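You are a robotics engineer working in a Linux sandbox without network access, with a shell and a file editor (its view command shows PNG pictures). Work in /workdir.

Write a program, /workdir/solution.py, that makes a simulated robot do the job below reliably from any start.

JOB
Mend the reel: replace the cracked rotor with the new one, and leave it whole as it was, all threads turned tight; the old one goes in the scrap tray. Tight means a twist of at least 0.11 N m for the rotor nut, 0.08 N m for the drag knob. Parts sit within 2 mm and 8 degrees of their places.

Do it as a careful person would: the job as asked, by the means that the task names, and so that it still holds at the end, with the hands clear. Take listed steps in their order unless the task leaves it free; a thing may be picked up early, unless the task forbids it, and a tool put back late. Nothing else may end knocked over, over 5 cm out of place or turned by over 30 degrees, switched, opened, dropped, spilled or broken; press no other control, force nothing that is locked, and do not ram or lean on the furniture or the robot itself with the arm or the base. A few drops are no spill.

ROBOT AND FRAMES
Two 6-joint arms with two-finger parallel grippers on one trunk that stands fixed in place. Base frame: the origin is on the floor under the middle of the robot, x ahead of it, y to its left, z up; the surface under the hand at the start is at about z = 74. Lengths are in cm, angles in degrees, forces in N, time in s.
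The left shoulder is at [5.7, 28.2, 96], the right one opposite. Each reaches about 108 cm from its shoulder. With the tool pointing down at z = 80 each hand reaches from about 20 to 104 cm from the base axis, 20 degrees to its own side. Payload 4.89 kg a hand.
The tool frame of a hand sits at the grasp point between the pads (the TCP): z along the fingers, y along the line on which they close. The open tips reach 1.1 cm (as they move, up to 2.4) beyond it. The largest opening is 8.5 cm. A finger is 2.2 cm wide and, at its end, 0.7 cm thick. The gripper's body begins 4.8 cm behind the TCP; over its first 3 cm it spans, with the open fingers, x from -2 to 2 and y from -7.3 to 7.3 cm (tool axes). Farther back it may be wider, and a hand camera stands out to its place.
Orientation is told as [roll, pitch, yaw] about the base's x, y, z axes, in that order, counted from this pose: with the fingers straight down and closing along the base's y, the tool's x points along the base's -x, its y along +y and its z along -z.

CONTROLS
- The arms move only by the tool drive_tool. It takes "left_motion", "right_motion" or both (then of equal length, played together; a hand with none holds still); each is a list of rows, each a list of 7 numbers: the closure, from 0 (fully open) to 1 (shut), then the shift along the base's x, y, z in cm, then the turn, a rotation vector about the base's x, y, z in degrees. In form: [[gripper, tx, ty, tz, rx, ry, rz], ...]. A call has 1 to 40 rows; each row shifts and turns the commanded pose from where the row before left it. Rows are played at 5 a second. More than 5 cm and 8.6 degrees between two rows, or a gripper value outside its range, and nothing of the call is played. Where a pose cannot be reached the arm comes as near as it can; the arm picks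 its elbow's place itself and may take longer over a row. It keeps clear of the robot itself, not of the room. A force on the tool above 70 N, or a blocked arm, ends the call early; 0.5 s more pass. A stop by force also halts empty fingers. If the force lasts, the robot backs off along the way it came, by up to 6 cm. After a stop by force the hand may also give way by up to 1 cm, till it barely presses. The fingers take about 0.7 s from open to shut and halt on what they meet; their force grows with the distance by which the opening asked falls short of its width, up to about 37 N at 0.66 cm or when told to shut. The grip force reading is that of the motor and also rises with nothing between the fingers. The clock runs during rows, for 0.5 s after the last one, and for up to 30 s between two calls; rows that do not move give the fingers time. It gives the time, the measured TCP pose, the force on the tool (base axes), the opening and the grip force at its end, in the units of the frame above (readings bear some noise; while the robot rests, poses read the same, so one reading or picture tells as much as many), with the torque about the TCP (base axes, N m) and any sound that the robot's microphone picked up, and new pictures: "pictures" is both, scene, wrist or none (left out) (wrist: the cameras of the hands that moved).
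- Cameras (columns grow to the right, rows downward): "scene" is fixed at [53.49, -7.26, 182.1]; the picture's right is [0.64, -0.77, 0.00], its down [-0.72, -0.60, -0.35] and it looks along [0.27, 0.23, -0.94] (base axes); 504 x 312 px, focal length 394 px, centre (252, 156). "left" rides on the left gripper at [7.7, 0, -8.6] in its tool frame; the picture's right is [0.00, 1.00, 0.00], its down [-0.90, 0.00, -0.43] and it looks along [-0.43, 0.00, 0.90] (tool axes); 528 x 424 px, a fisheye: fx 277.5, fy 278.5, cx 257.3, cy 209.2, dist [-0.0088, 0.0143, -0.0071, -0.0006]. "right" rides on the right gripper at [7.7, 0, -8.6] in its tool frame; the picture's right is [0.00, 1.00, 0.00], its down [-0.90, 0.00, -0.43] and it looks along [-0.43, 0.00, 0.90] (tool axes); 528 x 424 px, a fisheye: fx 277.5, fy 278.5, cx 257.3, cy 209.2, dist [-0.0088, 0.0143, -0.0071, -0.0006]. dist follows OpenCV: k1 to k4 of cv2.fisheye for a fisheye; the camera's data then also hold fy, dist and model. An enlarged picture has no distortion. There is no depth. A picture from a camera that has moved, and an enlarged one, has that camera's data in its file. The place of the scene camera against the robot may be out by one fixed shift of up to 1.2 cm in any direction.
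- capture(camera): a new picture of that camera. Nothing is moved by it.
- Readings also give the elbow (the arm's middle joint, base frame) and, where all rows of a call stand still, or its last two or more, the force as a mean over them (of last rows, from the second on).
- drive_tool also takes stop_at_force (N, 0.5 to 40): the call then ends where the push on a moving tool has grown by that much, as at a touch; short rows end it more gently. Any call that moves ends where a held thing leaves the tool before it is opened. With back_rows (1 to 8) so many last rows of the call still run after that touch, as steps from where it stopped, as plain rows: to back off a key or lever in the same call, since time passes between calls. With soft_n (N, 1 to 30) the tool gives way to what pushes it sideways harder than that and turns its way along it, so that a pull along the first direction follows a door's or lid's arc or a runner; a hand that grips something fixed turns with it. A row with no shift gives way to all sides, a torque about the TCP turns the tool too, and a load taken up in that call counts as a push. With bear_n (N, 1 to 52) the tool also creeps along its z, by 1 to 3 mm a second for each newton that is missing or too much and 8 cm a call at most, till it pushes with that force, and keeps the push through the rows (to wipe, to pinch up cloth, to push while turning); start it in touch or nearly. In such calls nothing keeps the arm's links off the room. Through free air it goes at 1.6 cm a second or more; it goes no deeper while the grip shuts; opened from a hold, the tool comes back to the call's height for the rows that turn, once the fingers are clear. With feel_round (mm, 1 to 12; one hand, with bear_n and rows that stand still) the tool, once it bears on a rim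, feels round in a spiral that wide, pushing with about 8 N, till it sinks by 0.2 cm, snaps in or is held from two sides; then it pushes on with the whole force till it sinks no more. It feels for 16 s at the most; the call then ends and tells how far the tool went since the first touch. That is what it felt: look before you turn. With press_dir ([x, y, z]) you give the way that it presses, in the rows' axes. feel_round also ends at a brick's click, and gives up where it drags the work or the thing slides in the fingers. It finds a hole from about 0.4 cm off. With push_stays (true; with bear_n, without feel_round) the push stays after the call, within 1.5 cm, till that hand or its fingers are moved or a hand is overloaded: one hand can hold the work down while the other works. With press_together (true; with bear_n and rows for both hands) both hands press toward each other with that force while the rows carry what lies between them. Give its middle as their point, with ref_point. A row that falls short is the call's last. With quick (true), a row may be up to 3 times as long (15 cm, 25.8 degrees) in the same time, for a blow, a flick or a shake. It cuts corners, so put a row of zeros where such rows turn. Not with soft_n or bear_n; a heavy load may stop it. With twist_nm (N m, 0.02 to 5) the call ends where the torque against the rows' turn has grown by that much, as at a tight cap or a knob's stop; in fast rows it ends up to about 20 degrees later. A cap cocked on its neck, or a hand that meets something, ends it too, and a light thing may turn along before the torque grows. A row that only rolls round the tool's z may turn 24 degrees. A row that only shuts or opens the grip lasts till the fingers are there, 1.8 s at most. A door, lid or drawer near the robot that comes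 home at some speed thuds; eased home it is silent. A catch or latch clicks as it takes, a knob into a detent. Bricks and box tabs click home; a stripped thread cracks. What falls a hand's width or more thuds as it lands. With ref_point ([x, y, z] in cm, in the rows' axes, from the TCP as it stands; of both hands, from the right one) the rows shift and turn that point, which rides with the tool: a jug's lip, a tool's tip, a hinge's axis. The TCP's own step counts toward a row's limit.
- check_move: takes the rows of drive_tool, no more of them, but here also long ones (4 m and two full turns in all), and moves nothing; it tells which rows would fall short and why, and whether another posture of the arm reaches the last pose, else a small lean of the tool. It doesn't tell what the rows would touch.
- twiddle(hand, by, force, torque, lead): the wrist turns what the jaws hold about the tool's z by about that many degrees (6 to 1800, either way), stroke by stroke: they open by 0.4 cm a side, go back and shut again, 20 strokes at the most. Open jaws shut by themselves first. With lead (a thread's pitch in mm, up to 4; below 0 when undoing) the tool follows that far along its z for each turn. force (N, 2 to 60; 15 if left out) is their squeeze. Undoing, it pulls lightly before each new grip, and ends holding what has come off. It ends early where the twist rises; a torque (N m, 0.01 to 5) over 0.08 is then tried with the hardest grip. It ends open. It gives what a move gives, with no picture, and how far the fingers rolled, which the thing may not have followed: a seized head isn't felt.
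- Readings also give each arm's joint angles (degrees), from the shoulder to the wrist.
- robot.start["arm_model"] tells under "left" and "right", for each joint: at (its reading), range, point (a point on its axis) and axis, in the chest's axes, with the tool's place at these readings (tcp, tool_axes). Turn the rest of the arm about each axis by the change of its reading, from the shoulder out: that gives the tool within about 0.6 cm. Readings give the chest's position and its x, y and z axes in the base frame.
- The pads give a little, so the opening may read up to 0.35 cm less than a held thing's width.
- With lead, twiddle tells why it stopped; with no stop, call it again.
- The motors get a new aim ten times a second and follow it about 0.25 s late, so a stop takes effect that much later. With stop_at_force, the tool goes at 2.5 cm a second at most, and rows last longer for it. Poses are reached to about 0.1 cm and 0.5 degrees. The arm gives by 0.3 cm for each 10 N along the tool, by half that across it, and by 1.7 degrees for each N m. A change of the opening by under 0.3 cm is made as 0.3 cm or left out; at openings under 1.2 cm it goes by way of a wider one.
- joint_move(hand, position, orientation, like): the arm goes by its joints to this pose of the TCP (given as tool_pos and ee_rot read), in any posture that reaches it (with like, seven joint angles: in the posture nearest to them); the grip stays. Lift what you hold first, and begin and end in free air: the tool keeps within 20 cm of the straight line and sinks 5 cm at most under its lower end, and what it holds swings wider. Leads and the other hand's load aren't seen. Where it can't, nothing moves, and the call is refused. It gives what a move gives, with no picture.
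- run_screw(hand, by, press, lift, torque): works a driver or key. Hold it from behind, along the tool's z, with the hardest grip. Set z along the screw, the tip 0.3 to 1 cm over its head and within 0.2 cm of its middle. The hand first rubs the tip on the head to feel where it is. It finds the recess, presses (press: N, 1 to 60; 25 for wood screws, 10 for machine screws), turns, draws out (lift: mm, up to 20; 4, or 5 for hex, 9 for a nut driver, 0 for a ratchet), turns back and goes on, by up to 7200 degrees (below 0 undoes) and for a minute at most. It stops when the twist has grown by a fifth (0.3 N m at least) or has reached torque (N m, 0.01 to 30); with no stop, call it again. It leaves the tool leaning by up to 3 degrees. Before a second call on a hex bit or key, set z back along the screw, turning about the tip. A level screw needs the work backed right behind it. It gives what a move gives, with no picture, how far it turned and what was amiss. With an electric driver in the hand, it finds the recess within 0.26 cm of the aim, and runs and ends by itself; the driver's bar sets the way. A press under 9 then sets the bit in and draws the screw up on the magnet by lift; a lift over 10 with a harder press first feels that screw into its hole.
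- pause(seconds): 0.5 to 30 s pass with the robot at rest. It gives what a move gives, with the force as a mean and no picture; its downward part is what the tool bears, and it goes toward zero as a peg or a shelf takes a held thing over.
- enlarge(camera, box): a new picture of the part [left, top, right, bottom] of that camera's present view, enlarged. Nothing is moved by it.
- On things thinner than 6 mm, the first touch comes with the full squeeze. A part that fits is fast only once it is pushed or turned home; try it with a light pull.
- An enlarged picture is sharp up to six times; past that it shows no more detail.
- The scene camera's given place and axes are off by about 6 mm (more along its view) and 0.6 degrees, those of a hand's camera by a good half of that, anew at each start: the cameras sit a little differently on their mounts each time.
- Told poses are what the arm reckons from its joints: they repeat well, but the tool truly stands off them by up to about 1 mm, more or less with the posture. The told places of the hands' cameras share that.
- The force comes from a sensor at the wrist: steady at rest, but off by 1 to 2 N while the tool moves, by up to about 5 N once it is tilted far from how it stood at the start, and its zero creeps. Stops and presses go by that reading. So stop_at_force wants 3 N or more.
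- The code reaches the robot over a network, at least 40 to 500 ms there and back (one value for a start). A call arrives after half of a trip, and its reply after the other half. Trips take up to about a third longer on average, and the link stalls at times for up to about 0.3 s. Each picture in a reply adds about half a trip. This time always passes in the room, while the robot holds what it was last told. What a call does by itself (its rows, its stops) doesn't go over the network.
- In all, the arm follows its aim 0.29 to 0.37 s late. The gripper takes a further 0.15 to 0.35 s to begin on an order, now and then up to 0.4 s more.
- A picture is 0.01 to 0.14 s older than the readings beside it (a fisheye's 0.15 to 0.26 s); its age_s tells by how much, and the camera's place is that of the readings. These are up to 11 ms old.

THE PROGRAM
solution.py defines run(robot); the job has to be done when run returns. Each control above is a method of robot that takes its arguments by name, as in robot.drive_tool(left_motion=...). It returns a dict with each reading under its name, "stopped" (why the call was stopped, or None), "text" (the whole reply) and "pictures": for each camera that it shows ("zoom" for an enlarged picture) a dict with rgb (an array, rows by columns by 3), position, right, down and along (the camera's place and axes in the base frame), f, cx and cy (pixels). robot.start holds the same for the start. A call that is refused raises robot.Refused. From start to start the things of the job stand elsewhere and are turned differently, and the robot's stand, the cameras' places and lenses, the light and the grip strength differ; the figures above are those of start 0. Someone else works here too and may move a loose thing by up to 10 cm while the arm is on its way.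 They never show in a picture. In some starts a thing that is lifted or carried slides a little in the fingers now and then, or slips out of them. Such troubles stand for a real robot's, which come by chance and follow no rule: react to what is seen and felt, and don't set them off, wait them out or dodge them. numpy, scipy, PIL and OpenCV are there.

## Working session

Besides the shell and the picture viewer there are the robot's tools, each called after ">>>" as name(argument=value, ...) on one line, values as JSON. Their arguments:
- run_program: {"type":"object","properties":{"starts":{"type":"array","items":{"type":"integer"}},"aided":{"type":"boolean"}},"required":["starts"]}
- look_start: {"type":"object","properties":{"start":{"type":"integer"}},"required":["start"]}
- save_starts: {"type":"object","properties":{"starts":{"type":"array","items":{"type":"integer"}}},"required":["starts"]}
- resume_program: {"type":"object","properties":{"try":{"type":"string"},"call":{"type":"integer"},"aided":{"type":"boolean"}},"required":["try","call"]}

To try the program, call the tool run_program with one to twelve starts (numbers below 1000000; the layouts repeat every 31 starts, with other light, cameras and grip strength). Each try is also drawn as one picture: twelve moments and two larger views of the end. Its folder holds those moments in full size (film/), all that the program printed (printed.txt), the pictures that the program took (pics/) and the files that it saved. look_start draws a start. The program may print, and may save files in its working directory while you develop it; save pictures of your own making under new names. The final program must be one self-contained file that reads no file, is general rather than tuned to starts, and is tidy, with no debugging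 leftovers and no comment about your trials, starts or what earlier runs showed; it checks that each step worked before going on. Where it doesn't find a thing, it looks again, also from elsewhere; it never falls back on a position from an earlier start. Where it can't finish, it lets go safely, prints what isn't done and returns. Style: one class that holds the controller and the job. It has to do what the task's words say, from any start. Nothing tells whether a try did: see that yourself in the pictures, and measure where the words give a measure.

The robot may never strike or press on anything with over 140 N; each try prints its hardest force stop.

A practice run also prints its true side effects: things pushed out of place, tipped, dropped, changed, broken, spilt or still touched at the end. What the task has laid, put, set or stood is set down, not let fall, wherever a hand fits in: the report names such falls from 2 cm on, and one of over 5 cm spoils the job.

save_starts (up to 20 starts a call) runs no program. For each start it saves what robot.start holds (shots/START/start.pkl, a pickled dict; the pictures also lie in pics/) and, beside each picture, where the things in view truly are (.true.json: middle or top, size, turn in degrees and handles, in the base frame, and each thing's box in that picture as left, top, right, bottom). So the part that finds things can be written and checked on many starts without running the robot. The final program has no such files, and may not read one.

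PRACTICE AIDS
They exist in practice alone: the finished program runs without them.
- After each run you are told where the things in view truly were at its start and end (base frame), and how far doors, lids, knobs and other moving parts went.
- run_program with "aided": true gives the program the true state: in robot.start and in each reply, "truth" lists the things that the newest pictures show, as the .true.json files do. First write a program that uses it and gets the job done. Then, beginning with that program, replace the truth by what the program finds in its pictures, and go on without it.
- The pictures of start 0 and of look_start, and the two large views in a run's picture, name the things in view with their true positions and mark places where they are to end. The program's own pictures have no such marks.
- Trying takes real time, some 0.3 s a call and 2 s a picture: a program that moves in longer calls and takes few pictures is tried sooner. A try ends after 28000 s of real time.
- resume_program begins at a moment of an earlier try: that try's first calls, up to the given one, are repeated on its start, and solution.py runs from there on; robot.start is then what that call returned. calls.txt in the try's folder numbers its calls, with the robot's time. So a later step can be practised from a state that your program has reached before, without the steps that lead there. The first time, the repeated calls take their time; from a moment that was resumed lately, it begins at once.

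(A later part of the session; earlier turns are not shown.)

```bash
cd /workdir; sed -n 420,900p dev/reel.py
```

```text
    def match(self, picture, points, tangents, blur, weights=None):
        """How well the picture's edges run along each set of points, from -1 to 1."""
        middle = points.reshape(-1, 3).mean(axis=0)
        sigma = max(0.8, blur * picture["f"] / np.linalg.norm(middle - picture["position"]))
        image = cv2.GaussianBlur(np.sqrt(picture["rgb"].astype(np.float32) / 255), (0, 0), sigma)
        across, down = (0.31 * sigma * cv2.Sobel(image, -1, *order) for order in ((1, 0), (0, 1)))
        xx, yy, xy = (across * across).sum(2), (down * down).sum(2), (across * down).sum(2)
        strength = np.sqrt(xx + yy) + 1e-6
        field = np.dstack([xx - yy, 2 * xy]) / (strength * (strength + 0.06))[..., None]
        pixels = self.project(picture, points)
        u, v = np.moveaxis(self.project(picture, points + 0.01 * tangents) - pixels, -1, 0)
        edges = self.sample(field.astype(np.float32), pixels)
        agreement = (edges[..., 0] * (v * v - u * u) - edges[..., 1] * 2 * u * v) / (u * u + v * v + 1e-12)
        return np.average(agreement, axis=-1, weights=weights)

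    @staticmethod
    def rim_points(rims, ray, spacing=7.5):
        """Points and tangents on the rims of an upright part that is seen along the ray."""
        points, tangents = [], []
        for radius, height, arc in rims:
            angles = np.arctan2(-ray[1], -ray[0]) + np.radians(np.arange(spacing / 2 - arc, arc, spacing))
            points.append(np.c_[radius * np.cos(angles), radius * np.sin(angles), np.full(len(angles), height)])
            tangents.append(np.c_[-np.sin(angles), np.cos(angles), np.zeros(len(angles))])
        return np.vstack(points), np.vstack(tangents)

    @staticmethod
    def rotor_outline():
        """Points and tangents on the arms and the bail of a rotor whose bail points along x."""
        points, tangents = [], []
        for y in (-3.95, -3.2, 3.2, 3.95):
            corners = np.array([(-0.85, y, 1.5), (-0.85, y, 5.5), (-0.47, y, 6.2),
                                (0.47, y, 6.2), (0.85, y, 5.5), (0.85, y, 1.5)])
            for start, end, count in zip(corners, corners[1:], (8, 3, 4, 3, 8)):
                points.append(np.linspace(start, end, count + 2)[1:-1])
                tangents.append(np.tile((end - start) / np.linalg.norm(end - start), (count, 1)))
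        arc = np.linspace(-1.25, 1.25, 40)
        for side in (-0.1, 0.1):
            points.append(np.c_[0.45 + (4.6 + side) * np.cos(arc), (4.2 + side) * np.sin(arc), 5.3 + 0.2 * np.cos(arc)])
            tangents.append(np.c_[-np.sin(arc), np.cos(arc), np.zeros(len(arc))])
        return np.vstack(points), np.vstack(tangents)

    def fit(self, picture, part, guess, span, depth=0.0, way=None):
        """The foot of an upright part near the guess, and how well its rims match there.

        The foot is sought within span to the sides and within depth along the way, which is
        the line of sight unless given.
        """
        foot, rims = np.array(guess, float), part.rims
        on_shaft = self.axis is not None and self.distance(guess, self.axis) < 0.5
        if on_shaft and guess[2] + rims[0][1] < self.table + SHAFT_TIP - 1.9:
            rims = [(radius, height, min(arc, 150 if radius > 0.7 else 75)) for radius, height, arc in rims]
        for step, blur in ((0.1, 0.07), (0.03, 0.035), (0.01, 0.02)):
            ray = foot + part.rims[0][1] * UP - picture["position"]
            line, stride = (ray / ray[2], 4 * step) if way is None else (way, step)
            sideways = step * np.arange(-round(span / step), round(span / step) + 1)
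            along = stride * np.arange(-round(depth / stride), round(depth / stride) + 1)
            x, y, z = (values.ravel() for values in np.meshgrid(sideways, sideways, along))
            feet = foot + np.c_[x, y, np.zeros(len(x))] + np.outer(z, line)
            points, tangents = self.rim_points(rims, ray)
            scores = self.match(picture, feet[:, None] + points, tangents, blur)
            foot = feet[scores.argmax()]
            span, depth = min(span, 1.2 * step), min(depth, 1.2 * stride)
        return foot, scores.max()

    def bail_heading(self, foot, around=0.0, span=180):
        """The direction in which the bail of the rotor at this foot points."""
        picture = self.close_up(foot + 4.5 * UP, 6.0)
        points, tangents = self.rotor_outline()
        for step, blur in ((2.0, 0.09), (0.5, 0.04)):
            headings = around + np.arange(-span, span + step, step)
            turns = Rotation.from_euler("z", headings, degrees=True).inv().as_matrix()
            around, span = headings[self.match(picture, foot + points @ turns, tangents @ turns, blur).argmax()], 3
        return around

    def match_lying(self, picture, part, feet, turns, blur):
        """How well the part in each of these poses explains the picture's edges and covers just what isn't wood."""
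        skin, axes = part.skin, turns.as_matrix().transpose(0, 2, 1)
        points = feet[:, None] + skin.points @ axes
        rays = turns.inv().apply(picture["position"] - points.mean(axis=1))
        facing = rays / np.linalg.norm(rays, axis=1, keepdims=True) @ skin.normals.transpose(0, 2, 1)
        shown = np.where(skin.smooth, np.abs(facing[0]) < 0.13, facing.max(axis=0) > 0)
        brown = cv2.blur(self.tints(cv2.blur(picture["rgb"], (4, 4)))["brown"].astype(np.float32), (9, 9))
        pixels = self.project(picture, points).astype(np.float32)
        astray = self.sample(brown, pixels, outside=1).mean(axis=1)
        ways = np.float32([(np.cos(angle), np.sin(angle)) for angle in np.radians(np.arange(0, 360, 22.5))])
        centres = pixels.mean(axis=1, keepdims=True)
        margin = (blur + 0.15) * picture["f"] / np.linalg.norm(feet[0] - picture["position"])
        beside = centres + (((pixels - centres) @ ways.T).max(axis=1) + margin)[..., None] * ways
        missed = 1 - self.sample(brown, beside, outside=1).mean(axis=1)
        return self.match(picture, points, skin.tangents @ axes, blur, shown) + 0.6 * (0.4 - astray) - 0.3 * missed

    def fit_lying(self, pictures, part, xy):
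        """The foot and the turn of a part that lies anyhow near xy, and how well it matches there.

        A crowd of guesses in the part's resting poses is thinned out and shaken, ever more gently.
        """
        random, count = np.random.default_rng(0), 2000
        middle, size, span = part.height / 2 * UP, 0.06 + 0.05 * part.radius, min(0.4 + part.radius / 2, 2.6)
        turns = Rotation.from_euler("ZYZ", np.c_[random.uniform(0, 360, count), random.choice(part.rests, count)],
                                    degrees=True)
        places = np.c_[xy[:2] + random.uniform(-span, span, (count, 2)), np.zeros(count)]
        for shake in np.geomspace(1, 0.1, 16):
            feet = places - turns.apply(middle) * (1, 1, 0)
            feet[:, 2] += self.table - (turns.as_matrix()[:, 2] @ part.skin.points.T).min(axis=1)
            blur = max(size * shake, 0.025)
            scores = np.mean([self.match_lying(picture, part, feet, turns, blur) for picture in pictures], axis=0)
            best = np.argsort(0.08 * places[:, 2] - scores)[:int(250 * shake ** 2)]
            result = feet[best[0]], turns[best[0]], scores[best[0]]
            parents = np.resize(best, int(count * shake ** 0.7))
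            noise = shake * random.normal(size=(len(parents), 7))
            noise[:len(best)] = 0
            places = places[parents] + size * noise[:, :3] * (1.2, 1.2, 0.5)
            places[:, 2] = np.clip(places[:, 2], 0, 1)
            turns = (Rotation.from_rotvec(noise[:, 3:6] * (3, 3, 10), degrees=True) * turns[parents]
                     * Rotation.from_rotvec(noise[:, 6:] * 12 * UP, degrees=True))
        return result

    def stands_out(self, picture, part, foot, turn):
        """How much more of the part's colours there is within its outline than round it."""
        tints = self.tints(cv2.blur(picture["rgb"], (4, 4)))
        tinted = np.any([tints[colour] for colour in part.colours], axis=0)
        outline = cv2.convexHull(self.project(picture, foot + turn.apply(part.skin.points)).astype(np.int32))
        inside = cv2.fillConvexPoly(np.zeros(tinted.shape, np.uint8), outline, 1)
        away = cv2.distanceTransform(1 - inside, cv2.DIST_L2, 3) / np.sqrt(inside.sum() + 1)
        shares = [(tinted & mask).sum() / (mask.sum() + 1) for mask in (inside > 0, (away > 0.05) & (away < 0.25))]
        return shares[0] - shares[1]

    def upside_down(self, pictures, part, foot):
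        """Whether a part that lies flat shows its underside: a ring its wide chamfer, the spool no gold."""
        if not part.bore:
            ring = foot + self.rim_points([(0.7 * part.radius, part.height, 180)], UP)[0]
            seen = [self.sample(picture["rgb"], self.project(picture, ring[None])) for picture in pictures]
            return self.tints(np.vstack(seen))[part.colours[0]].mean() < 0.3
        lead = []
        for picture in pictures:
            centre = self.fit(picture, part, foot, 0.5)[0]
            narrow, wide = (SimpleNamespace(rims=((part.bore + chamfer, part.height, 180),
                                                  (part.bore, part.height - chamfer, 180))) for chamfer in (0.06, 0.12))
            narrow, wide = (self.fit(picture, bore, centre, 0.1)[1] for bore in (narrow, wide))
            if max(narrow, wide) > GOOD_MATCH:
                lead.append(narrow - wide)
        return bool(lead) and np.median(lead) < 0.12

    # ---- Finding things ----

    def look(self, part, guess, span, **freedom):
        """The foot of the part if it stands near the guess, else None."""
        radius, height, _ = part.rims[0]
        picture = self.close_up(guess + height * UP, 1.3 * radius + span + 0.4 * freedom.get("depth", 0.0))
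        foot, score = self.fit(picture, part, guess, span, **freedom)
        return foot if score > GOOD_MATCH else None

    def glance(self, part, guess, span):
        """The same for a part whose height is known, with a camera whose mount may not be measured yet."""
        foot = self.look(part, guess, span, depth=0.0 if self.hand in self.camera_error else MOUNT_ERROR)
        return None if foot is None else np.r_[foot[:2], guess[2]]

    def spot(self, picture, part, z):
        """The foot of the part if the wide picture shows it standing at this height, else None."""
        radius, height, _ = part.rims[0]
        size = 2 * int(0.8 * radius / CELL) + 1
        share = cv2.blur(self.colours(picture, z + height)[part.colours[0]].astype(np.float32), (size, size))
        likely = share > 0.12
        for other in self.parts:
            if other is not part and other.place is not None and not other.on_reel:
                likely &= self.distance(GRID, other.place) > 1.5
        cells = GRID[likely][np.argsort(-share[likely])[:30000]]
        if not len(cells):
            return None
        feet = np.c_[cells, np.full(len(cells), z)]
        points, tangents = self.rim_points([rim for rim in part.rims if rim[2] == 180], UP, spacing=15)
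        scores = self.match(picture, feet[:, None] + points, tangents, 0.12)
        for _ in range(3):
            foot = self.glance(part, feet[scores.argmax()], 0.6)
            if foot is not None:
                return foot
            scores[self.distance(feet, feet[scores.argmax()]) < 1.5] = -1
        return None

    def spot_tray(self, picture):
        """The middle and the heading of the red tray if the wide picture shows enough of it, else None."""
        colours = self.colours(picture, self.table + 1.8)
        red, wood = colours["red"].astype(np.float32), colours["wood"].astype(np.float32)
        x, y = np.meshgrid(*[np.arange(-48, 49) * CELL] * 2)
        best, tray = 0.25, None
        for heading in range(0, 90, 3):
            cos, sin = np.cos(np.radians(heading)), np.sin(np.radians(heading))
            out = np.maximum(np.abs(x * cos - y * sin), np.abs(y * cos + x * sin))
            inside = (out < TRAY_SIDE / 2 + 0.2).astype(np.float32)
            around = (out < TRAY_SIDE / 2 + 2.0) - inside
            scores = (cv2.filter2D(red - wood, -1, inside, borderType=cv2.BORDER_CONSTANT)
                      + cv2.filter2D(0.3 * wood - red, -1, around, borderType=cv2.BORDER_CONSTANT)) / inside.sum()
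            if scores.max() > best:
                best, tray = scores.max(), np.r_[GRID.reshape(-1, 2)[scores.argmax()], heading]
        return tray

    def look_around(self):
        """Wide pictures from one lookout after the other, with both hands."""
        for hand in sorted(SIDES, key=lambda hand: hand != self.hand):
            for x, y, height, pitch in LOOKOUTS:
                self.use(hand)
                self.travel((x, SIDES[hand] * y), z=self.table + height, pitch=pitch, opening=FULL_OPENING)
                yield self.scan()

    def search(self, name, detect):
        """Looks around till detect finds its thing in a picture."""
        for found in map(detect, self.look_around()):
            if found is not None:
                return found
        raise LookupError(f"the {name} can't be found")

    def suspects(self, picture, part):
        """Evidence and place of the three blobs in a wide picture that have most of the part's size and colour."""
        level, eye = self.table + 0.4 * part.height + 0.3, picture["position"]
        colours, known = self.colours(picture, level), np.zeros(self.bare.shape, np.uint8)
        for x, y, radius, bottom, top in self.obstacles(part):
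            for scale in (eye[2] - level) / (eye[2] - np.linspace(bottom, top, 5)):
                row, column = (eye[:2] + scale * ((x, y) - eye[:2]) - GRID[0, 0]) / CELL
                cv2.circle(known, (round(column), round(row)), round(abs(scale * radius + 0.3) / CELL), 1, -1)
        if "red" in part.colours:
            known = self.distance(GRID, self.tray) < TRAY_SIDE
        thing = colours["seen"] & ~colours["brown"]
        for z in (self.table, self.table + TRAY_HEIGHT):
            thing &= ~(colours["red"] & self.within_tray(eye[:2] + (GRID - eye[:2]) * (eye[2] - z) / (eye[2] - level)))
        weights = []
        for mask in (thing, thing & np.any([colours[colour] for colour in part.colours], axis=0)):
            mask = cv2.morphologyEx(mask.astype(np.uint8), cv2.MORPH_OPEN, np.ones((3, 3), np.uint8))
            _, blobs, sizes, _ = cv2.connectedComponentsWithStats(mask)
            large = sizes[blobs, cv2.CC_STAT_AREA] > 14 * (part.radius / CELL) ** 2
            off_table = np.isin(blobs, np.r_[blobs[0], blobs[-1], blobs[:, 0], blobs[:, -1]])
            weights.append(mask * np.where(known | large | off_table, 0.3, 1.0))
        size = 0.55 * min(part.radius, 3.6) / CELL
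        evidence = cv2.GaussianBlur(sum(weights), (0, 0), size) - cv2.GaussianBlur(weights[0], (0, 0), 2.5 * size)
        evidence *= np.interp(self.distance(GRID, eye), (20, 55), (1.0, 0.2))
        found = []
        while len(found) < 3 and evidence.max() > 0.1:
            found.append((evidence.max(), GRID.reshape(-1, 2)[evidence.argmax()]))
            evidence[self.distance(GRID, found[-1][1]) < part.radius + 2] = 0
        return found

    def leads(self, part, near):
        """Places where a lost part may be, the likeliest first; the hands look around for them as needed."""
        if near is not None:
            yield near
        self.travel(self.pose(), z=self.table + 24, opening=FULL_OPENING)
        doubtful = []
        for picture in chain([self.scan()], self.look_around()):
            upright, suspects = self.spot(picture, part, self.table), self.suspects(picture, part)
            yield from [] if upright is None else [upright]
            yield from (xy for evidence, xy in suspects if evidence > 0.5)
            doubtful += suspects
        yield from (xy for _, xy in sorted(doubtful, key=lambda suspect: -suspect[0]))

    def views_of(self, part, xy):
        """Close-ups from three sides of what lies at or near the place, with its evidence and middle as a blob."""
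        self.use(self.hand_for(xy, self.worker))
        stand, shoulder = np.array(xy[:2]), self.shoulder(self.hand)[:2]
        while self.spare_reach(self.hand, stand, self.cruise_height(stand)) < 1.5 or stand[0] > BACK_OF_TABLE - 6:
            stand += (shoulder - stand) / self.distance(stand, shoulder)
        self.travel(stand, opening=FULL_OPENING)
        overview = self.scan()
        tray = self.spot_tray(overview)
        if tray is not None and self.distance(tray, stand) < TRAY_SIDE:
            self.tray = tray
        nearby = [blob for blob in self.suspects(overview, part) if self.distance(blob[1], xy) < part.radius + 2]
        (evidence, xy), pictures = nearby[0] if nearby else (0.0, xy[:2]), []
        for yaw in (0, 120, -120):
            self.plan_roll(yaw - self.aim[self.hand][5])
            self.play(rest=2)
            pictures.append(self.close_up(np.r_[xy, self.table + part.height / 2], 1.3 * part.radius + 1.8))
        return pictures, evidence, xy

    def examine(self, part, xy):
        """The foot of the part and its heading, tilt and spin if it lies near the place, else None."""
        pictures, evidence, xy = self.views_of(part, xy)
        foot, turn, score = self.fit_lying(pictures, part, xy)
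        middle, up = foot + turn.apply(part.height / 2 * UP), turn.apply(UP)
        contrast = np.median([self.stands_out(picture, part, foot, turn) for picture in pictures])
        distinct = contrast > (0.22 if evidence > 0.6 or self.is_rotor(part) else 0.45)
        if score < (FAIR_MATCH if distinct else SURE_MATCH):
            return None
        for x, y, radius, bottom, top in self.obstacles(part):
            if self.distance(middle, (x, y)) < min(radius, 3.6) and bottom < middle[2] < top:
                return None
        if up[2] > 0.95 or (abs(up[2]) > 0.85 and not part.wires):
            flat = middle - part.height / 2 * UP
            flat[2] = self.table if flat[2] < self.table + 0.35 else flat[2]
            flipped = not part.wires and self.upside_down(pictures, part, flat)
            heading = np.degrees(np.arctan2(*turn.apply((1, 0, 0))[1::-1]))
            return flat + flipped * part.height * UP, np.array([heading, 180.0 * flipped, 0.0])
        if part.bore and up @ part.up < 0:
            foot, turn = 2 * middle - foot, turn * self.rotation([180, 0, 0])
        return foot, turn.as_euler("ZYZ", degrees=True)

    def find(self, part, near=None):
        """Finds how a loose part lies: near a given place, in the hand's view, or else anywhere."""
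        part.place, part.on_reel, dismissed = None, False, []
        for xy in self.leads(part, near):
            if len(dismissed) < 12 and all(self.distance(xy, other) > 1.5 for other in dismissed):
                lie = self.examine(part, xy)
                if lie is not None:
                    return lie
                dismissed.append(xy)
        raise LookupError(f"the {part.name} can't be found")

    def find_on_shaft(self, part):
        """Looks whether the part is on the reel's shaft, and notes at what height."""
        self.travel(self.axis, opening=FULL_OPENING)
        lowest, highest = self.table + part.seat - 0.4, self.table + SHAFT_TIP - part.mouth + 0.2
        foot = self.look(part, np.r_[self.axis, self.table + part.seat], 0.2)
        if foot is None:
            foot = self.look(part, np.r_[self.axis, (lowest + highest) / 2], 0.1, depth=(highest - lowest) / 2, way=UP)
        part.on_reel = foot is not None
        if part.on_reel:
            part.place = np.r_[self.axis, foot[2]]
            if self.is_rotor(part):
                part.heading = self.bail_heading(part.place)
        return part.on_reel

    def calibrate(self, part, guess):
        """Measures the error of the camera's mount on a part seen from several sides; returns its foot."""
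        top = part.rims[0][1] * UP
        lens = self.camera[self.hand]["position"]
        views = []
        for dx, dy, dz, yaw in ((-4, 4, 6, 0), (-4, -4, 2, 0), (0, 0, 0, 0), (0, 0, 0, 120), (0, 0, 0, -120)):
            xy = guess[:2] + (dx, SIDES[self.hand] * dy)
            self.plan(xy, self.cruise_height(xy) + dz, opening=FULL_OPENING)
            self.plan_roll(yaw - self.aim[self.hand][5])
            self.play(rest=2)
            foot = self.look(part, guess, 2.0, depth=MOUNT_ERROR)
            if foot is None:
                return None
            origin, axes = self.tool_frame()
            views.append((origin, axes, axes.T @ (foot + top - origin) - lens))

        def misfit(unknown):
            turn = Rotation.from_rotvec(unknown[3:6], degrees=True)
            terms = [unknown[:6] / 0.35]
            for origin, axes, sight in views:
                miss = axes.T @ (np.r_[unknown[6:], guess[2]] + top - origin) - lens - unknown[:3] - turn.apply(sight)
                along = sight * (miss @ sight) / (sight @ sight)
                terms.append((miss - along) / 0.015 + along / 0.15)
            return np.concatenate(terms)

        solution = least_squares(misfit, np.r_[np.zeros(6), guess[:2]])
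        if np.abs(solution.fun).max() > 8:
            return None
        self.camera_error[self.hand] = solution.x[:6]
        return np.r_[solution.x[6:], guess[2]]

    # ---- Room ----

    def within_tray(self, points):
        cos, sin = np.cos(np.radians(self.tray[2])), np.sin(np.radians(self.tray[2]))
        return np.abs((points[..., :2] - self.tray[:2]) @ ((cos, -sin), (sin, cos))).max(axis=-1) < TRAY_SIDE / 2 + 0.5

    def obstacles(self, but):
        """Rows of x, y, radius, bottom and top of the jig, the tray and every known part but one."""
        turn = self.rotation([0, 0, self.old_rotor.home]).as_matrix()[:2, :2]
        cylinders = [(*(self.axis + turn @ (x, y)), radius, self.table + bottom, self.table + top)
                     for x, y, radius, bottom, top in JIG]
        cylinders += [(*part.place[:2], part.radius, part.place[2], part.place[2] + part.height)
                      for part in self.parts if part is not but and part.place is not None]
        half = TRAY_SIDE / 2 - 0.25
        wall = [(half, y, 0) for y in np.linspace(-half, half, 18, endpoint=False)]
        for heading in self.tray[2] + np.arange(0, 360, 90):
            cylinders += [(*(self.tray[:2] + point[:2]), 0.45, self.table, self.table + TRAY_HEIGHT)
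                          for point in self.rotation([0, 0, heading]).apply(wall)]
        return np.array(cylinders)

    def clearance(self, part, poses, balls):
        """How far the balls and the wrist stay, in each of these poses, from all but the part and the table."""
        poses = np.array(poses)
        axes = self.rotation(poses[:, 3:]).as_matrix()
        wrist = poses[:, :3] + 24.2 * axes[..., 2]
        outward = np.cross(UP, wrist - self.shoulder(self.hand))
        outward /= np.linalg.norm(outward, axis=1, keepdims=True)
        inward = np.cross(axes[..., 2], outward)
        knuckle = wrist + 10 * inward / np.linalg.norm(inward, axis=1, keepdims=True)
        centres = np.hstack([poses[:, None, :3] + balls[:, :3] @ axes.transpose(0, 2, 1),
                             np.stack([knuckle, knuckle + 13 * SIDES[self.hand] * outward], axis=1)])
        radii, obstacles = np.r_[balls[:, 3], 6.5, 6.5], self.obstacles(part)
        aside = self.distance(centres[:, :, None], obstacles) - obstacles[:, 2]
        apart = np.maximum(centres[..., 2:] - obstacles[:, 4], obstacles[:, 3] - centres[..., 2:])
        gaps = np.hypot(np.maximum(aside, 0), np.maximum(apart, 0)).min(axis=2)
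        back = max(BACK_OF_TABLE, part.place[0] + part.radius)
        gaps = np.minimum(gaps, back + 0.25 * (centres[..., 2] - self.table) - centres[..., 0])
        return (gaps - radii).min(axis=1)

    def free_spot(self, part, hands):
        """The bare place nearest to the reel's front that leaves these hands room to grip the part."""
        room = CELL * cv2.distanceTransform(np.pad(self.bare, 1).astype(np.uint8), cv2.DIST_L2, 5)[1:-1, 1:-1] + 1.5
        for x, y, radius, *_ in self.obstacles(part):
            room = np.minimum(room, self.distance(GRID, (x, y)) - radius)
        cost = self.distance(GRID, self.axis - (20, 0)) + 10 * np.maximum(part.radius + 6.5 - room, 0)
        cost += 10 * np.maximum(19 - self.distance(GRID, self.axis), 0)
        cost += 10 * np.maximum(GRID[..., 0] - self.axis[0] + 4, 0)
        for hand in hands:
            cost += 10 * np.maximum(6 - self.spare_reach(hand, GRID, self.cruise_height(GRID)), 0)
        return GRID.reshape(-1, 2)[cost.argmin()]

    def grasp_yaw(self, part):
        """The tool's yaw that keeps the fingers off a rotor's arms and the hand off its surroundings, else None."""
        yaws = np.arange(-124.0, 125.0, 2.0)
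        askew = np.abs(self.wrapped(2 * (yaws + 90 - part.heading))) / 2 * self.is_rotor(part)
        costs = np.where(askew > 24, np.inf, askew + 0.1 * np.abs(yaws))
        if not part.on_reel:
            room, view = np.full((2, len(yaws)), np.inf)
            for rise in (0, 2, 5, 8, 12):
                poses = [(*(part.place + (part.grip + rise) * UP), 0, 0, yaw) for yaw in yaws]
                room = np.minimum(room, self.clearance(part, poses, self.hand_balls(part.opening)))
                view = np.minimum(view, self.clearance(part, poses, np.array(SIGHT)))
            costs += np.where(np.minimum(room, view) < 0.05, np.inf, 40 * np.maximum(1.5 - room, 0))
        return yaws[costs.argmin()] if np.isfinite(costs.min()) else None

    def is_rotor(self, part):
        return part is self.old_rotor or part is self.new_rotor

    # ---- Threads ----

    def regrip(self, part, wrist, raised):
        """Lets go of the part, which is so far above its seat, rolls the wrist to this angle and grips again."""
        self.plan(opening=part.opening)
        self.plan(self.axis, self.table + part.seat + np.clip(raised, 0, THREAD_LENGTH) + part.grip)
        self.plan_roll(wrist - self.wrist())
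        self.plan(opening=0.0)
        done = self.play()
        self.aim[self.hand][2] = self.pose()[2]
        return done and self.grips(part.width)

    def lifts_off(self):
        """Whether a light pull lifts the gripped part off its thread."""
        self.plan(z=self.aim[self.hand][2] + 0.25)
        self.play(rest=3)
        light = self.read("wrist_force")[2] - self.hold.force > -2.0
        return light and not self.feel(self.pose()[2] + 1.0, force=8)

    def unscrew(self, part):
        """Turns the gripped part stroke by stroke till it comes off."""
        raised = part.place[2] - self.table - part.seat
        for _ in range(12):
            if not self.regrip(part, -WRIST_LIMIT, raised):
                return False
            self.plan_roll(2 * WRIST_LIMIT, LEAD)
            raised += 2 * WRIST_LIMIT * LEAD
            if self.lifts_off():
                return True
        return False

    def start_thread(self):
        """Gives the held part its first stroke; True if the thread has caught, so that the fingers may open."""
        self.move(z=self.aim[self.hand][2] - 0.1)
        self.plan_roll(-WRIST_LIMIT - self.wrist(), LEAD)
        self.play(twist_nm=0.15)
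        self.plan(z=self.aim[self.hand][2] + 0.1)
        return not self.lifts_off()

    def screw_on(self, part):
        """Turns the part down its thread: briskly, then slowly, and in small steps till it takes its torque."""
        turned, small_steps, twists = WRIST_LIMIT - self.wrist(), 0, []
        while turned < 12 * 360:
            spent = not twists or self.wrist() < 8 - WRIST_LIMIT
            if spent and not self.regrip(part, WRIST_LIMIT, THREAD_LENGTH - turned * LEAD):
                return False
            before, slack = self.wrist(), 0.9 * THREAD_LENGTH / LEAD - turned
            if small_steps:
                self.plan_roll(-1.6, LEAD)
                free = self.play()
            elif slack > 30:
                self.plan_roll(-min(WRIST_LIMIT + before, slack), LEAD)
                free = self.play(twist_nm=0.15)
            else:
                self.plan_roll(-min(WRIST_LIMIT + before, 195), LEAD, turn=5.0)
                free = self.play(twist_nm=0.08)
            turned += max(before - self.wrist(), 1.6)
            twists.append(self.read("moment")[2] - self.hold.twist)
            if small_steps and (twists[-1] > part.torque or min(twists[-20:]) > 0.6 * part.torque):
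                return True
            small_steps = 4 if twists[-1] > 0.06 or not free else max(small_steps - 1, 0)
        return False
```

```bash
cd /workdir; sed -n 900,1351p dev/reel.py
```

```text
    # ---- Handling ----

    def held_foot(self):
        origin, axes = self.tool_frame()
        return origin + axes @ self.hold.offset

    def approach(self, part):
        """Brings the open hand close over a loose part and measures it anew; False if it is gone or hemmed in."""
        self.travel(part.place, opening=FULL_OPENING)
        self.scan()
        foot = self.glance(part, part.place, 2.0)
        if foot is not None and self.hand not in self.camera_error:
            foot = self.calibrate(part, foot)
        if foot is None:
            return False
        part.place = foot
        if self.is_rotor(part):
            part.heading = self.bail_heading(foot)
        yaw = self.grasp_yaw(part)
        if yaw is None:
            return False
        self.plan(foot, opening=part.opening)
        self.plan_roll(yaw - self.aim[self.hand][5])
        self.play()
        height = foot[2] + part.grip + 5
        if self.distance(foot, self.axis) < 18 and self.feel(height):
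            return False
        self.move(z=height, rest=2)
        foot = self.look(part, part.place, 0.6)
        part.place = part.place if foot is None else foot
        return foot is not None

    def take(self, part):
        """Grips the part, on the reel or on the table, and lifts it clear."""
        if part.on_reel:
            self.travel(self.axis, opening=FULL_OPENING)
            self.scan()
            if self.is_rotor(part):
                part.heading = self.bail_heading(part.place)
            self.plan(opening=part.opening)
            self.plan_roll(self.grasp_yaw(part) - self.aim[self.hand][5])
        elif not self.approach(part):
            return False
        above = part.place[2] + max(part.height + FINGERTIP + 0.8, 0 if part.on_reel else part.grip + 4.5)
        if not self.hover(part.place, above):
            return False
        unloaded = self.read("wrist_force")[2]
        if self.feel(part.place[2] + part.grip) or not self.move(opening=0.0, rest=1) or not self.grips(part.width):
            self.move(opening=part.opening)
            return False
        origin, axes = self.tool_frame()
        foot = None if part.on_reel else self.look(part, part.place, 0.6)
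        offset = axes.T @ ((part.place if foot is None else foot) - origin)
        hang = max(level for _, level, _ in part.belts) + FINGERTIP
        self.hold = SimpleNamespace(offset=offset, width=part.width, hang=hang, force=unloaded)
        if self.is_rotor(part):
            part.heading = self.bail_heading(self.held_foot(), part.heading, 14)
        self.hold.turn = part.heading - self.pose()[5]
        if part.on_reel and part.torque and not self.unscrew(part):
            return False
        self.held = part
        clear = self.cruise_height(self.axis) if part.on_reel else self.pose()[2] + 1.0
        if self.feel(clear, force=10) and self.holds():
            self.let_go(part)
            return False
        return self.holds()

    def let_go(self, part):
        """Opens the hand where it is and draws it up."""
        part.place = self.held_foot()
        part.heading = self.pose()[5] + self.hold.turn
        part.on_reel = self.distance(part.place, self.axis) < 1.0
        self.held = None
        self.move(opening=part.opening)
        self.move(z=self.cruise_height(part.place), rest=1)

    def set_down(self, part, xy, surface, leeway):
        """Lowers the held part till it stands on the surface; False unless that is felt within the leeway."""
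        hang = self.pose()[2] - self.held_foot()[2]
        self.move(xy=xy, z=min(self.aim[self.hand][2], surface + hang + 7))
        if not self.holds():
            return False
        touched = self.feel(surface + hang - leeway)
        if not self.holds() or not touched or self.held_foot()[2] > surface + leeway:
            return False
        self.let_go(part)
        part.place[2] = surface
        return True

    def lay_aside(self, part, hands=None):
        """Sets the held part down on a free place that the hands can reach."""
        for leeway in (2.3, 3.0, 4.0, 7.0):
            xy = self.free_spot(part, hands or {self.hand, self.worker})
            yaw = 0.0 if self.is_rotor(part) else np.clip(self.aim[self.hand][5], -125, 125)
            if self.travel(xy, yaw) and self.set_down(part, xy, self.table, leeway):
                return True
            if not self.holds():
                return False
            self.bare[self.distance(GRID, xy) < 3] = False
        raise RuntimeError(f"there is no free place for the {part.name}")

    def scrap(self, part):
        """Stands the held rotor in the middle of the tray, and looks whether it is there."""
        for yaw in (0, 0, 60, -60, 0):
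            heading = np.radians(yaw + self.hold.turn)
            xy = self.tray[:2] - 1.3 * np.array([np.cos(heading), np.sin(heading)])
            if self.spare_reach(self.hand, xy, self.cruise_height(xy)) < 0 or not self.travel(xy, yaw):
                return False
            tray = self.spot_tray(self.scan())
            if tray is not None:
                shift, self.tray = (tray - self.tray)[:2], tray
                if np.linalg.norm(shift) < 1.5:
                    return self.set_down(part, xy + shift, self.table + TRAY_FLOOR, 1.6) and self.in_tray(part)
        if self.lay_aside(part):
            self.tray = self.search("scrap tray", self.spot_tray)
        return False

    def in_tray(self, part):
        self.move(z=self.aim[self.hand][2] + 3, opening=FULL_OPENING, rest=2)
        foot, tray = self.look(part, part.place, 1.5), self.spot_tray(self.scan())
        return foot is not None and tray is not None and self.distance(foot, tray) < 3.5

    def has_slid(self, part):
        """Whether the held part has moved in the fingers since it was gripped."""
        foot = self.look(part, self.held_foot(), 0.6)
        return foot is None or self.distance(foot, self.held_foot()) > 0.1

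    def slide_on(self, part):
        """Lowers the held part over the shaft to its seat or onto its thread; lifts it off again if that fails."""
        offset = self.held_foot() - self.pose()[:3]
        end = self.table + part.seat + (THREAD_LENGTH if part.torque else 0.0)
        if not self.hover(self.axis - offset[:2], self.table + SHAFT_TIP + 0.4 - part.mouth - offset[2]):
            return False
        self.hold.twist = self.read("moment")[2]
        for _ in range(4):
            self.feel(end - 0.5 - offset[2], force=5)
            if not self.holds():
                return False
            if self.held_foot()[2] < end + 0.2:
                if not part.torque or self.start_thread():
                    return True
                break
            self.play(rest=5, bear_n=8, feel_round=3)
            self.aim[self.hand] = self.pose()
        self.feel(self.cruise_height(self.axis), force=15)
        return False

    def mount(self, part):
        """Puts the held part on the reel as it was, and looks whether it sits."""
        if not self.travel(self.axis, 125.0 if part.torque else self.wrapped(part.home - self.hold.turn)):
            return False
        if part.torque:
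            self.plan_roll(WRIST_LIMIT - self.wrist())
        if not self.play(rest=1) or self.has_slid(part) or not self.slide_on(part):
            return False
        tight = not part.torque or self.screw_on(part)
        self.let_go(part)
        return tight and self.seated(part)

    def seated(self, part):
        if not self.find_on_shaft(part) or abs(part.place[2] - self.table - part.seat) > 0.4:
            return False
        return not self.is_rotor(part) or abs(self.wrapped(part.heading - part.home)) < 4

    # ---- Fallen parts ----

    def fits_hand(self, points, width):
        """Whether each set of points, placed like HAND, stays off the hand that closes on this width."""
        x, y, z = np.moveaxis(points, -1, 0)
        outside, rise = np.abs(y) - width / 2, z + self.fingertip(width)
        finger = (rise > -0.2) & (np.abs(x) < PAD_WIDTH / 2 + 0.4) & (outside < 1.6)
        knuckle = (rise > PAD_LENGTH - 0.2) & (np.abs(x) < 2.0)
        return ~((outside > 0.08) & (finger | knuckle) | (z > 4.6)).any(axis=-1)

    def closings(self, part, foot, angles):
        """Attitude, middle, width, line of touch and risk of each way in which the fingers can close on the part.

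        They close across its axis on one of its belts, or pinch it from any side.
        """
        turn = Rotation.from_euler("ZYZ", angles, degrees=True)
        axis = turn.apply(UP)
        for low, high, width in part.belts:
            sides = angles[2] + np.array([0, 180]) if width > 7 else range(0, 360, 15)
            spins = Rotation.from_euler("ZYZ", [(*angles[:2], side) for side in sides], degrees=True)
            for spin, slant in product(spins, range(-180, 180, 9)):
                attitude = spin * self.rotation([0, slant, 0])
                yield attitude, foot + (low + high) / 2 * axis, width, (high - low) * attitude.inv().apply(axis), 0.0
        middle = foot + np.mean(part.profile, axis=0)[1] * axis
        for pitch, yaw in product(PITCHES[::3], range(-135, 136, 15)):
            attitude = self.rotation([0, pitch, yaw])
            x, y, _ = attitude.inv().apply(foot + turn.apply(part.skin.points) - middle).T
            y = y[np.abs(x) < PAD_WIDTH / 2 + 0.4]
            yield attitude, middle + attitude.apply((0, (y.min() + y.max()) / 2, 0)), np.ptp(y), 0.7 * UP, 3.0

    def leaning_grips(self, part, foot, angles):
        """Ways to grip the part as it lies.

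        Each has the tool's pose, the width gripped, the part's middle and axis as the hand holds them, the pitch and
        the TCP's height for setting it down, and a cost that is lowest for a roomy, sure grip that rights it.
        """
        turn = Rotation.from_euler("ZYZ", angles, degrees=True)
        points = foot + turn.apply(part.skin.points)
        across, depth = (grid.ravel() for grid in np.meshgrid(np.arange(-1.2, 1.3, 0.15), np.arange(0, 2.1, 0.15)))
        ups = np.c_[-np.sin(np.radians(PITCHES)), np.zeros(len(PITCHES)), np.cos(np.radians(PITCHES))]
        for attitude, contact, width, line, risk in self.closings(part, foot, angles):
            lean = np.degrees(np.arccos(np.clip(attitude.apply(UP)[2], -1, 1)))
            if lean > PITCHES[-1] + 0.5 or abs(attitude.as_euler("xyz", degrees=True)[2]) > 140 or width > 7.9:
                continue
            balls = self.hand_balls(width + 0.4, min(width + 1.4, FULL_OPENING))
            offsets = np.c_[across, np.zeros(len(across)), depth - self.fingertip(width)]
            length, line = np.linalg.norm(line), np.linspace(-line / 2, line / 2, 21)
            on_pad = length * np.mean((np.abs(across[:, None] + line[:, 0]) < PAD_WIDTH / 2)
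                                      & (np.abs(depth[:, None] + line[:, 2] - PAD_LENGTH / 2) < PAD_LENGTH / 2), axis=1)
            places, local = contact - attitude.apply(offsets), attitude.inv().apply(points - contact)
            above = places[:, 2] + (attitude.apply(balls[:, :3])[:, 2] - balls[:, 3]).min() - self.table
            usable = np.flatnonzero((on_pad > min(0.38, 0.9 * length)) & (above > 0.12))
            usable = usable[self.fits_hand(local + offsets[usable, None], width)]
            if not len(usable):
                continue
            poses = np.c_[places[usable], np.tile(attitude.as_euler("xyz", degrees=True), (len(usable), 1))]
            room, edge = self.clearance(part, poses, balls), np.minimum(PAD_WIDTH / 2 - np.abs(across), depth)
            taking = (risk + 0.01 * lean + 2 * max(width + 1.4 - FULL_OPENING, 0)
                      + np.where(room > 0.1, np.maximum(1 - room, 0), np.inf)
                      + (0.8 * np.maximum(0.6 - edge, 0) + 4 * np.maximum(0.7 - on_pad, 0))[usable])
            axis = attitude.inv().apply(turn.apply(UP))
            tilts = np.degrees(np.arccos(np.clip(ups @ axis, -1, 1)))
            hangs = -(offsets[usable] @ ups.T + (local @ ups.T).min(axis=0))
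            drops = np.maximum((balls[:, 3:] - balls[:, :3] @ ups.T).max(axis=0) - hangs, 0)
            costs = (taking[:, None] + np.where(drops < 1.2, 1.2 * drops, np.inf) + 0.01 * np.abs(PITCHES)
                     + np.where(tilts < part.steady - 12, 0.03 * tilts, 5 + 0.06 * np.abs(tilts - 90)))
            which, pitch = np.unravel_index(costs.argmin(), costs.shape)
            if np.isfinite(costs.min()):
                pose = poses[which]
                yield SimpleNamespace(
                    cost=costs.min(), pose=pose, width=width, balls=balls, axis=axis, across=attitude.apply((0, 1, 0)),
                    middle=attitude.inv().apply(foot + turn.apply(part.height / 2 * UP) - pose[:3]),
                    pitch=PITCHES[pitch], height=self.table + hangs[which, pitch] + drops[which, pitch],
                    hang=np.linalg.norm(points - pose[:3], axis=1).max(), missed=False)

    def way_in(self, pose):
        """Poses that lead from the cruise height down beside the pose and along the fingers into it."""
        start = self.backed(pose, 5)
        top = np.r_[start[:2], max(self.cruise_height(start), start[2] + 4), start[3:]]
        return [np.r_[top[:3], 0, 0, top[5]], top, start, pose]

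    def way_is_clear(self, part, pose, balls, room):
        """Whether the hand can lean and go in to the pose, with room to spare."""
        poses = self.way_in(pose)
        passed = np.vstack([np.linspace(start, goal, 7) for start, goal in zip(poses, poses[1:])])
        return self.clearance(part, passed, balls).min() > room and self.reaches(poses)

    def back_out(self):
        """Draws the hand back along the fingers and up, letting go of what is caught, and sets it straight."""
        _, top, start, _ = self.way_in(self.pose())
        free = self.creep(start, force=10) and self.move(z=top[2])
        for attempt in range(6):
            if free or self.creep(np.r_[self.pose()[:2], top[2:]], force=15):
                return self.move(xy=self.pose(), rest=1)
            if attempt or not self.holds():
                self.held = None
                self.move(opening=self.read("width") + 0.8)
            self.creep(self.backed(self.pose(), 2), force=15)
        raise RuntimeError("the hand is caught")

    def shift_fallen(self, part, foot, angles, tried):
        """Tries to set the part down in the open, nearer to upright; returns where it should now be, if known."""
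        xy = self.free_spot(part, {self.hand, self.worker})
        ways = list(self.leaning_grips(part, foot, angles))
        for way, earlier in product(ways, tried):
            way.cost += 0.6 * (way.width == earlier.width and way.axis @ earlier.axis > 0.96)
            way.cost += 2.0 * (earlier.missed and abs(way.across @ earlier.across) > 0.9)
        for way in sorted(ways, key=lambda way: way.cost):
            if not self.way_is_clear(part, way.pose, way.balls, 0.1):
                continue
            for yaw in (90, -90, 60, -60, 120, -120, 30, -30):
                attitude = self.rotation([0, way.pitch, yaw])
                release = np.r_[xy - attitude.apply(way.middle)[:2], way.height, 0, way.pitch, yaw]
                if self.way_is_clear(part, release, way.balls, 1.0):
                    tried.append(way)
                    way.missed = not self.take_leaning(part, way)
                    if way.missed:
                        return way.pose[:3] + self.rotation(way.pose[3:]).apply(way.middle)
                    part.up = attitude.apply(way.axis)
                    return xy if self.set_down_leaning(release) else None
        raise LookupError(f"the {part.name} lies where the hand can't take it")

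    def take_leaning(self, part, way):
        level, top, start, pose = self.way_in(way.pose)
        if not self.travel(level, level[5], level[2], opening=way.width + 1.4):
            return False
        if self.move(xy=top, lean=top[3:5], rest=1) and self.creep(start):
            self.creep(pose)
        if np.linalg.norm(self.pose()[:3] - pose[:3]) < 0.4:
            if self.move(opening=0.0, rest=3) and 0.5 < self.read("width") < way.width + 0.4:
                self.held = part
                self.hold = SimpleNamespace(offset=way.hang * UP, width=self.read("width"), hang=way.hang, turn=0.0)
            else:
                self.move(opening=way.width + 1.4)
        self.back_out()
        return self.holds()

    def set_down_leaning(self, pose):
        """Leans the held part as in the pose, lowers it till it or a finger touches the table, and lets go."""
        if not self.travel(pose, pose[5]) and not self.holds():
            return False
        if self.move(xy=pose, yaw=pose[5], lean=pose[3:5], turn=5.0) and self.move(z=pose[2] + 4):
            self.feel(pose[2] - 1.0)
        placed = self.holds()
        self.held = None
        self.move(opening=self.hold.width + 1.0, rest=3)
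        self.back_out()
        return placed

    def stand_up(self, part):
        """Finds a lost part and sees to it that it stands upright, with room to grip it from above."""
        near, tried = None, []
        for _ in self.attempts():
            foot, angles = self.find(part, near)
            part.place, part.heading = foot, angles[0]
            if angles[1] == 0 and self.grasp_yaw(part) is not None:
                return
            near = self.shift_fallen(part, foot, angles, tried)
            self.held = None
        raise LookupError(f"the {part.name} can't be stood up")

    # ---- Whole moves ----

    def recover(self, part):
        """After a failed step: empties the hand and finds out where the part is."""
        if self.holds() and self.lay_aside(part):
            return
        near_reel = self.hand == self.worker and self.distance(self.pose(), self.axis) < 6
        self.held = None
        self.move(opening=part.opening)
        self.move(z=max(self.aim[self.hand][2], self.cruise_height(self.pose())))
        if not (near_reel and self.find_on_shaft(part)):
            self.stand_up(part)

    def hand_for(self, xy, preferred):
        """The preferred hand if it reaches the place well, else the one that reaches it better."""
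        spare = {hand: self.spare_reach(hand, xy, self.cruise_height(xy) + 3) for hand in SIDES}
        return preferred if spare[preferred] > 1.5 else max(spare, key=spare.get)

    def transfer(self, part, deliver):
        """Takes the part and delivers it, by way of the table if that needs both hands."""
        for _ in self.attempts():
            giver = self.hand_for(self.tray, self.worker) if deliver == self.scrap else self.worker
            self.use(self.worker if part.on_reel else self.hand_for(part.place, giver))
            if self.take(part):
                if self.hand == giver and deliver(part):
                    return
                if self.hand != giver and self.lay_aside(part, SIDES):
                    continue
            self.recover(part)
            if deliver == self.lay_aside and not part.on_reel:
                return
        raise RuntimeError(f"the {part.name} could not be moved to its place")

    # ---- The job ----

    def survey(self):
        """Finds the reel, the new rotor and the tray, and measures the reel and how its rotor is turned."""
        knob, spool = self.stack[:2]
        reel = SimpleNamespace(**REEL_TOP)
        self.use("left")
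        foot = self.search("reel", lambda picture: self.spot(picture, reel, self.table + spool.seat))
        self.axis = foot[:2]
        self.new_rotor.place = self.search("new rotor", lambda picture: self.spot(picture, self.new_rotor, self.table))
        self.tray = self.search("scrap tray", self.spot_tray)
        self.worker = max(SIDES, key=lambda hand: self.spare_reach(hand, foot, foot[2]))
        self.use(self.worker)
        for height, yaw in ((26, 0), (30, 60), (28, -60)):
            self.travel(foot, yaw, self.table + height)
            seen = self.glance(reel, foot, 2.5)
            seen = None if seen is None else self.calibrate(reel, seen)
            if seen is not None:
                break
        else:
            raise RuntimeError("the reel can't be measured")
        self.axis = seen[:2]
        top = self.table + knob.seat + knob.height + FINGERTIP
        self.plan(z=top + 1.5)
        self.plan_roll(-self.aim[self.hand][5])
        self.move(xy=self.axis, opening=0.0, rest=3)
        if not self.feel(top - 1.5):
            raise RuntimeError("the drag knob can't be felt")
        error = self.pose()[2] - top
        self.table += error
        self.camera_error[self.hand][2] -= error
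        self.move(z=top + error + 1.0)
        for part in (*self.stack, self.old_rotor):
            part.place, part.on_reel = np.r_[self.axis, self.table + part.seat], True
        self.travel(self.axis, opening=FULL_OPENING)
        self.old_rotor.heading = self.old_rotor.home = self.new_rotor.home = self.bail_heading(self.old_rotor.place)

    def discard(self):
        """Scraps the cracked rotor; if it gets out of reach on the way, that doesn't hold up the repair."""
        try:
            self.transfer(self.old_rotor, self.scrap)
        except LookupError as trouble:
            if self.old_rotor.place is None or not self.within_tray(self.old_rotor.place):
                print(f"Not done: put the cracked rotor in the tray; {trouble}.")

    def square_rotor(self):
        """Fits the new rotor and its nut anew if the rotor has turned away under the nut."""
        rotor, nut = self.new_rotor, self.stack[-1]
        for _ in range(2):
            rotor.heading = self.bail_heading(rotor.place)
            if abs(self.wrapped(rotor.heading - rotor.home)) < 6:
                return
            for part, deliver in ((nut, self.lay_aside), (rotor, self.mount), (nut, self.mount)):
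                self.transfer(part, deliver)

    def steps(self):
        """The job's steps in their order, each with what it is called."""
        yield "find the reel, the new rotor and the tray", self.survey, ()
        for part in self.stack:
            yield f"take off the {part.name}", self.transfer, (part, self.lay_aside)
        yield "put the cracked rotor in the tray", self.discard, ()
        for part in (self.new_rotor, *reversed(self.stack)):
            yield f"fit the {part.name}", self.transfer, (part, self.mount)
            if part.name == "rotor nut":
                yield "see that the new rotor sits as the old one did", self.square_rotor, ()

    def withdraw(self):
        """Sets down whatever is still held and takes the hand out of the way."""
        self.rows, self.aim[self.hand] = [], self.pose()
        if self.holds():
            self.lay_aside(self.held)
        self.held = None
        self.move(opening=self.read("width") + 1.2)
        self.park()

    def mend(self):
        steps = list(self.steps())
        try:
            while steps:
                _, action, arguments = steps[0]
                action(*arguments)
                steps.pop(0)
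            print("The reel is mended.")
        except (LookupError, RuntimeError, self.robot.Refused) as trouble:
            print(f"Stopped: {trouble}. Not done: {'; '.join(name for name, _, _ in steps)}.")
        try:
            self.withdraw()
        except (RuntimeError, self.robot.Refused) as trouble:
            print(f"The hand could not be withdrawn: {trouble}.")


def run(robot):
    ReelRepair(robot).mend()
```

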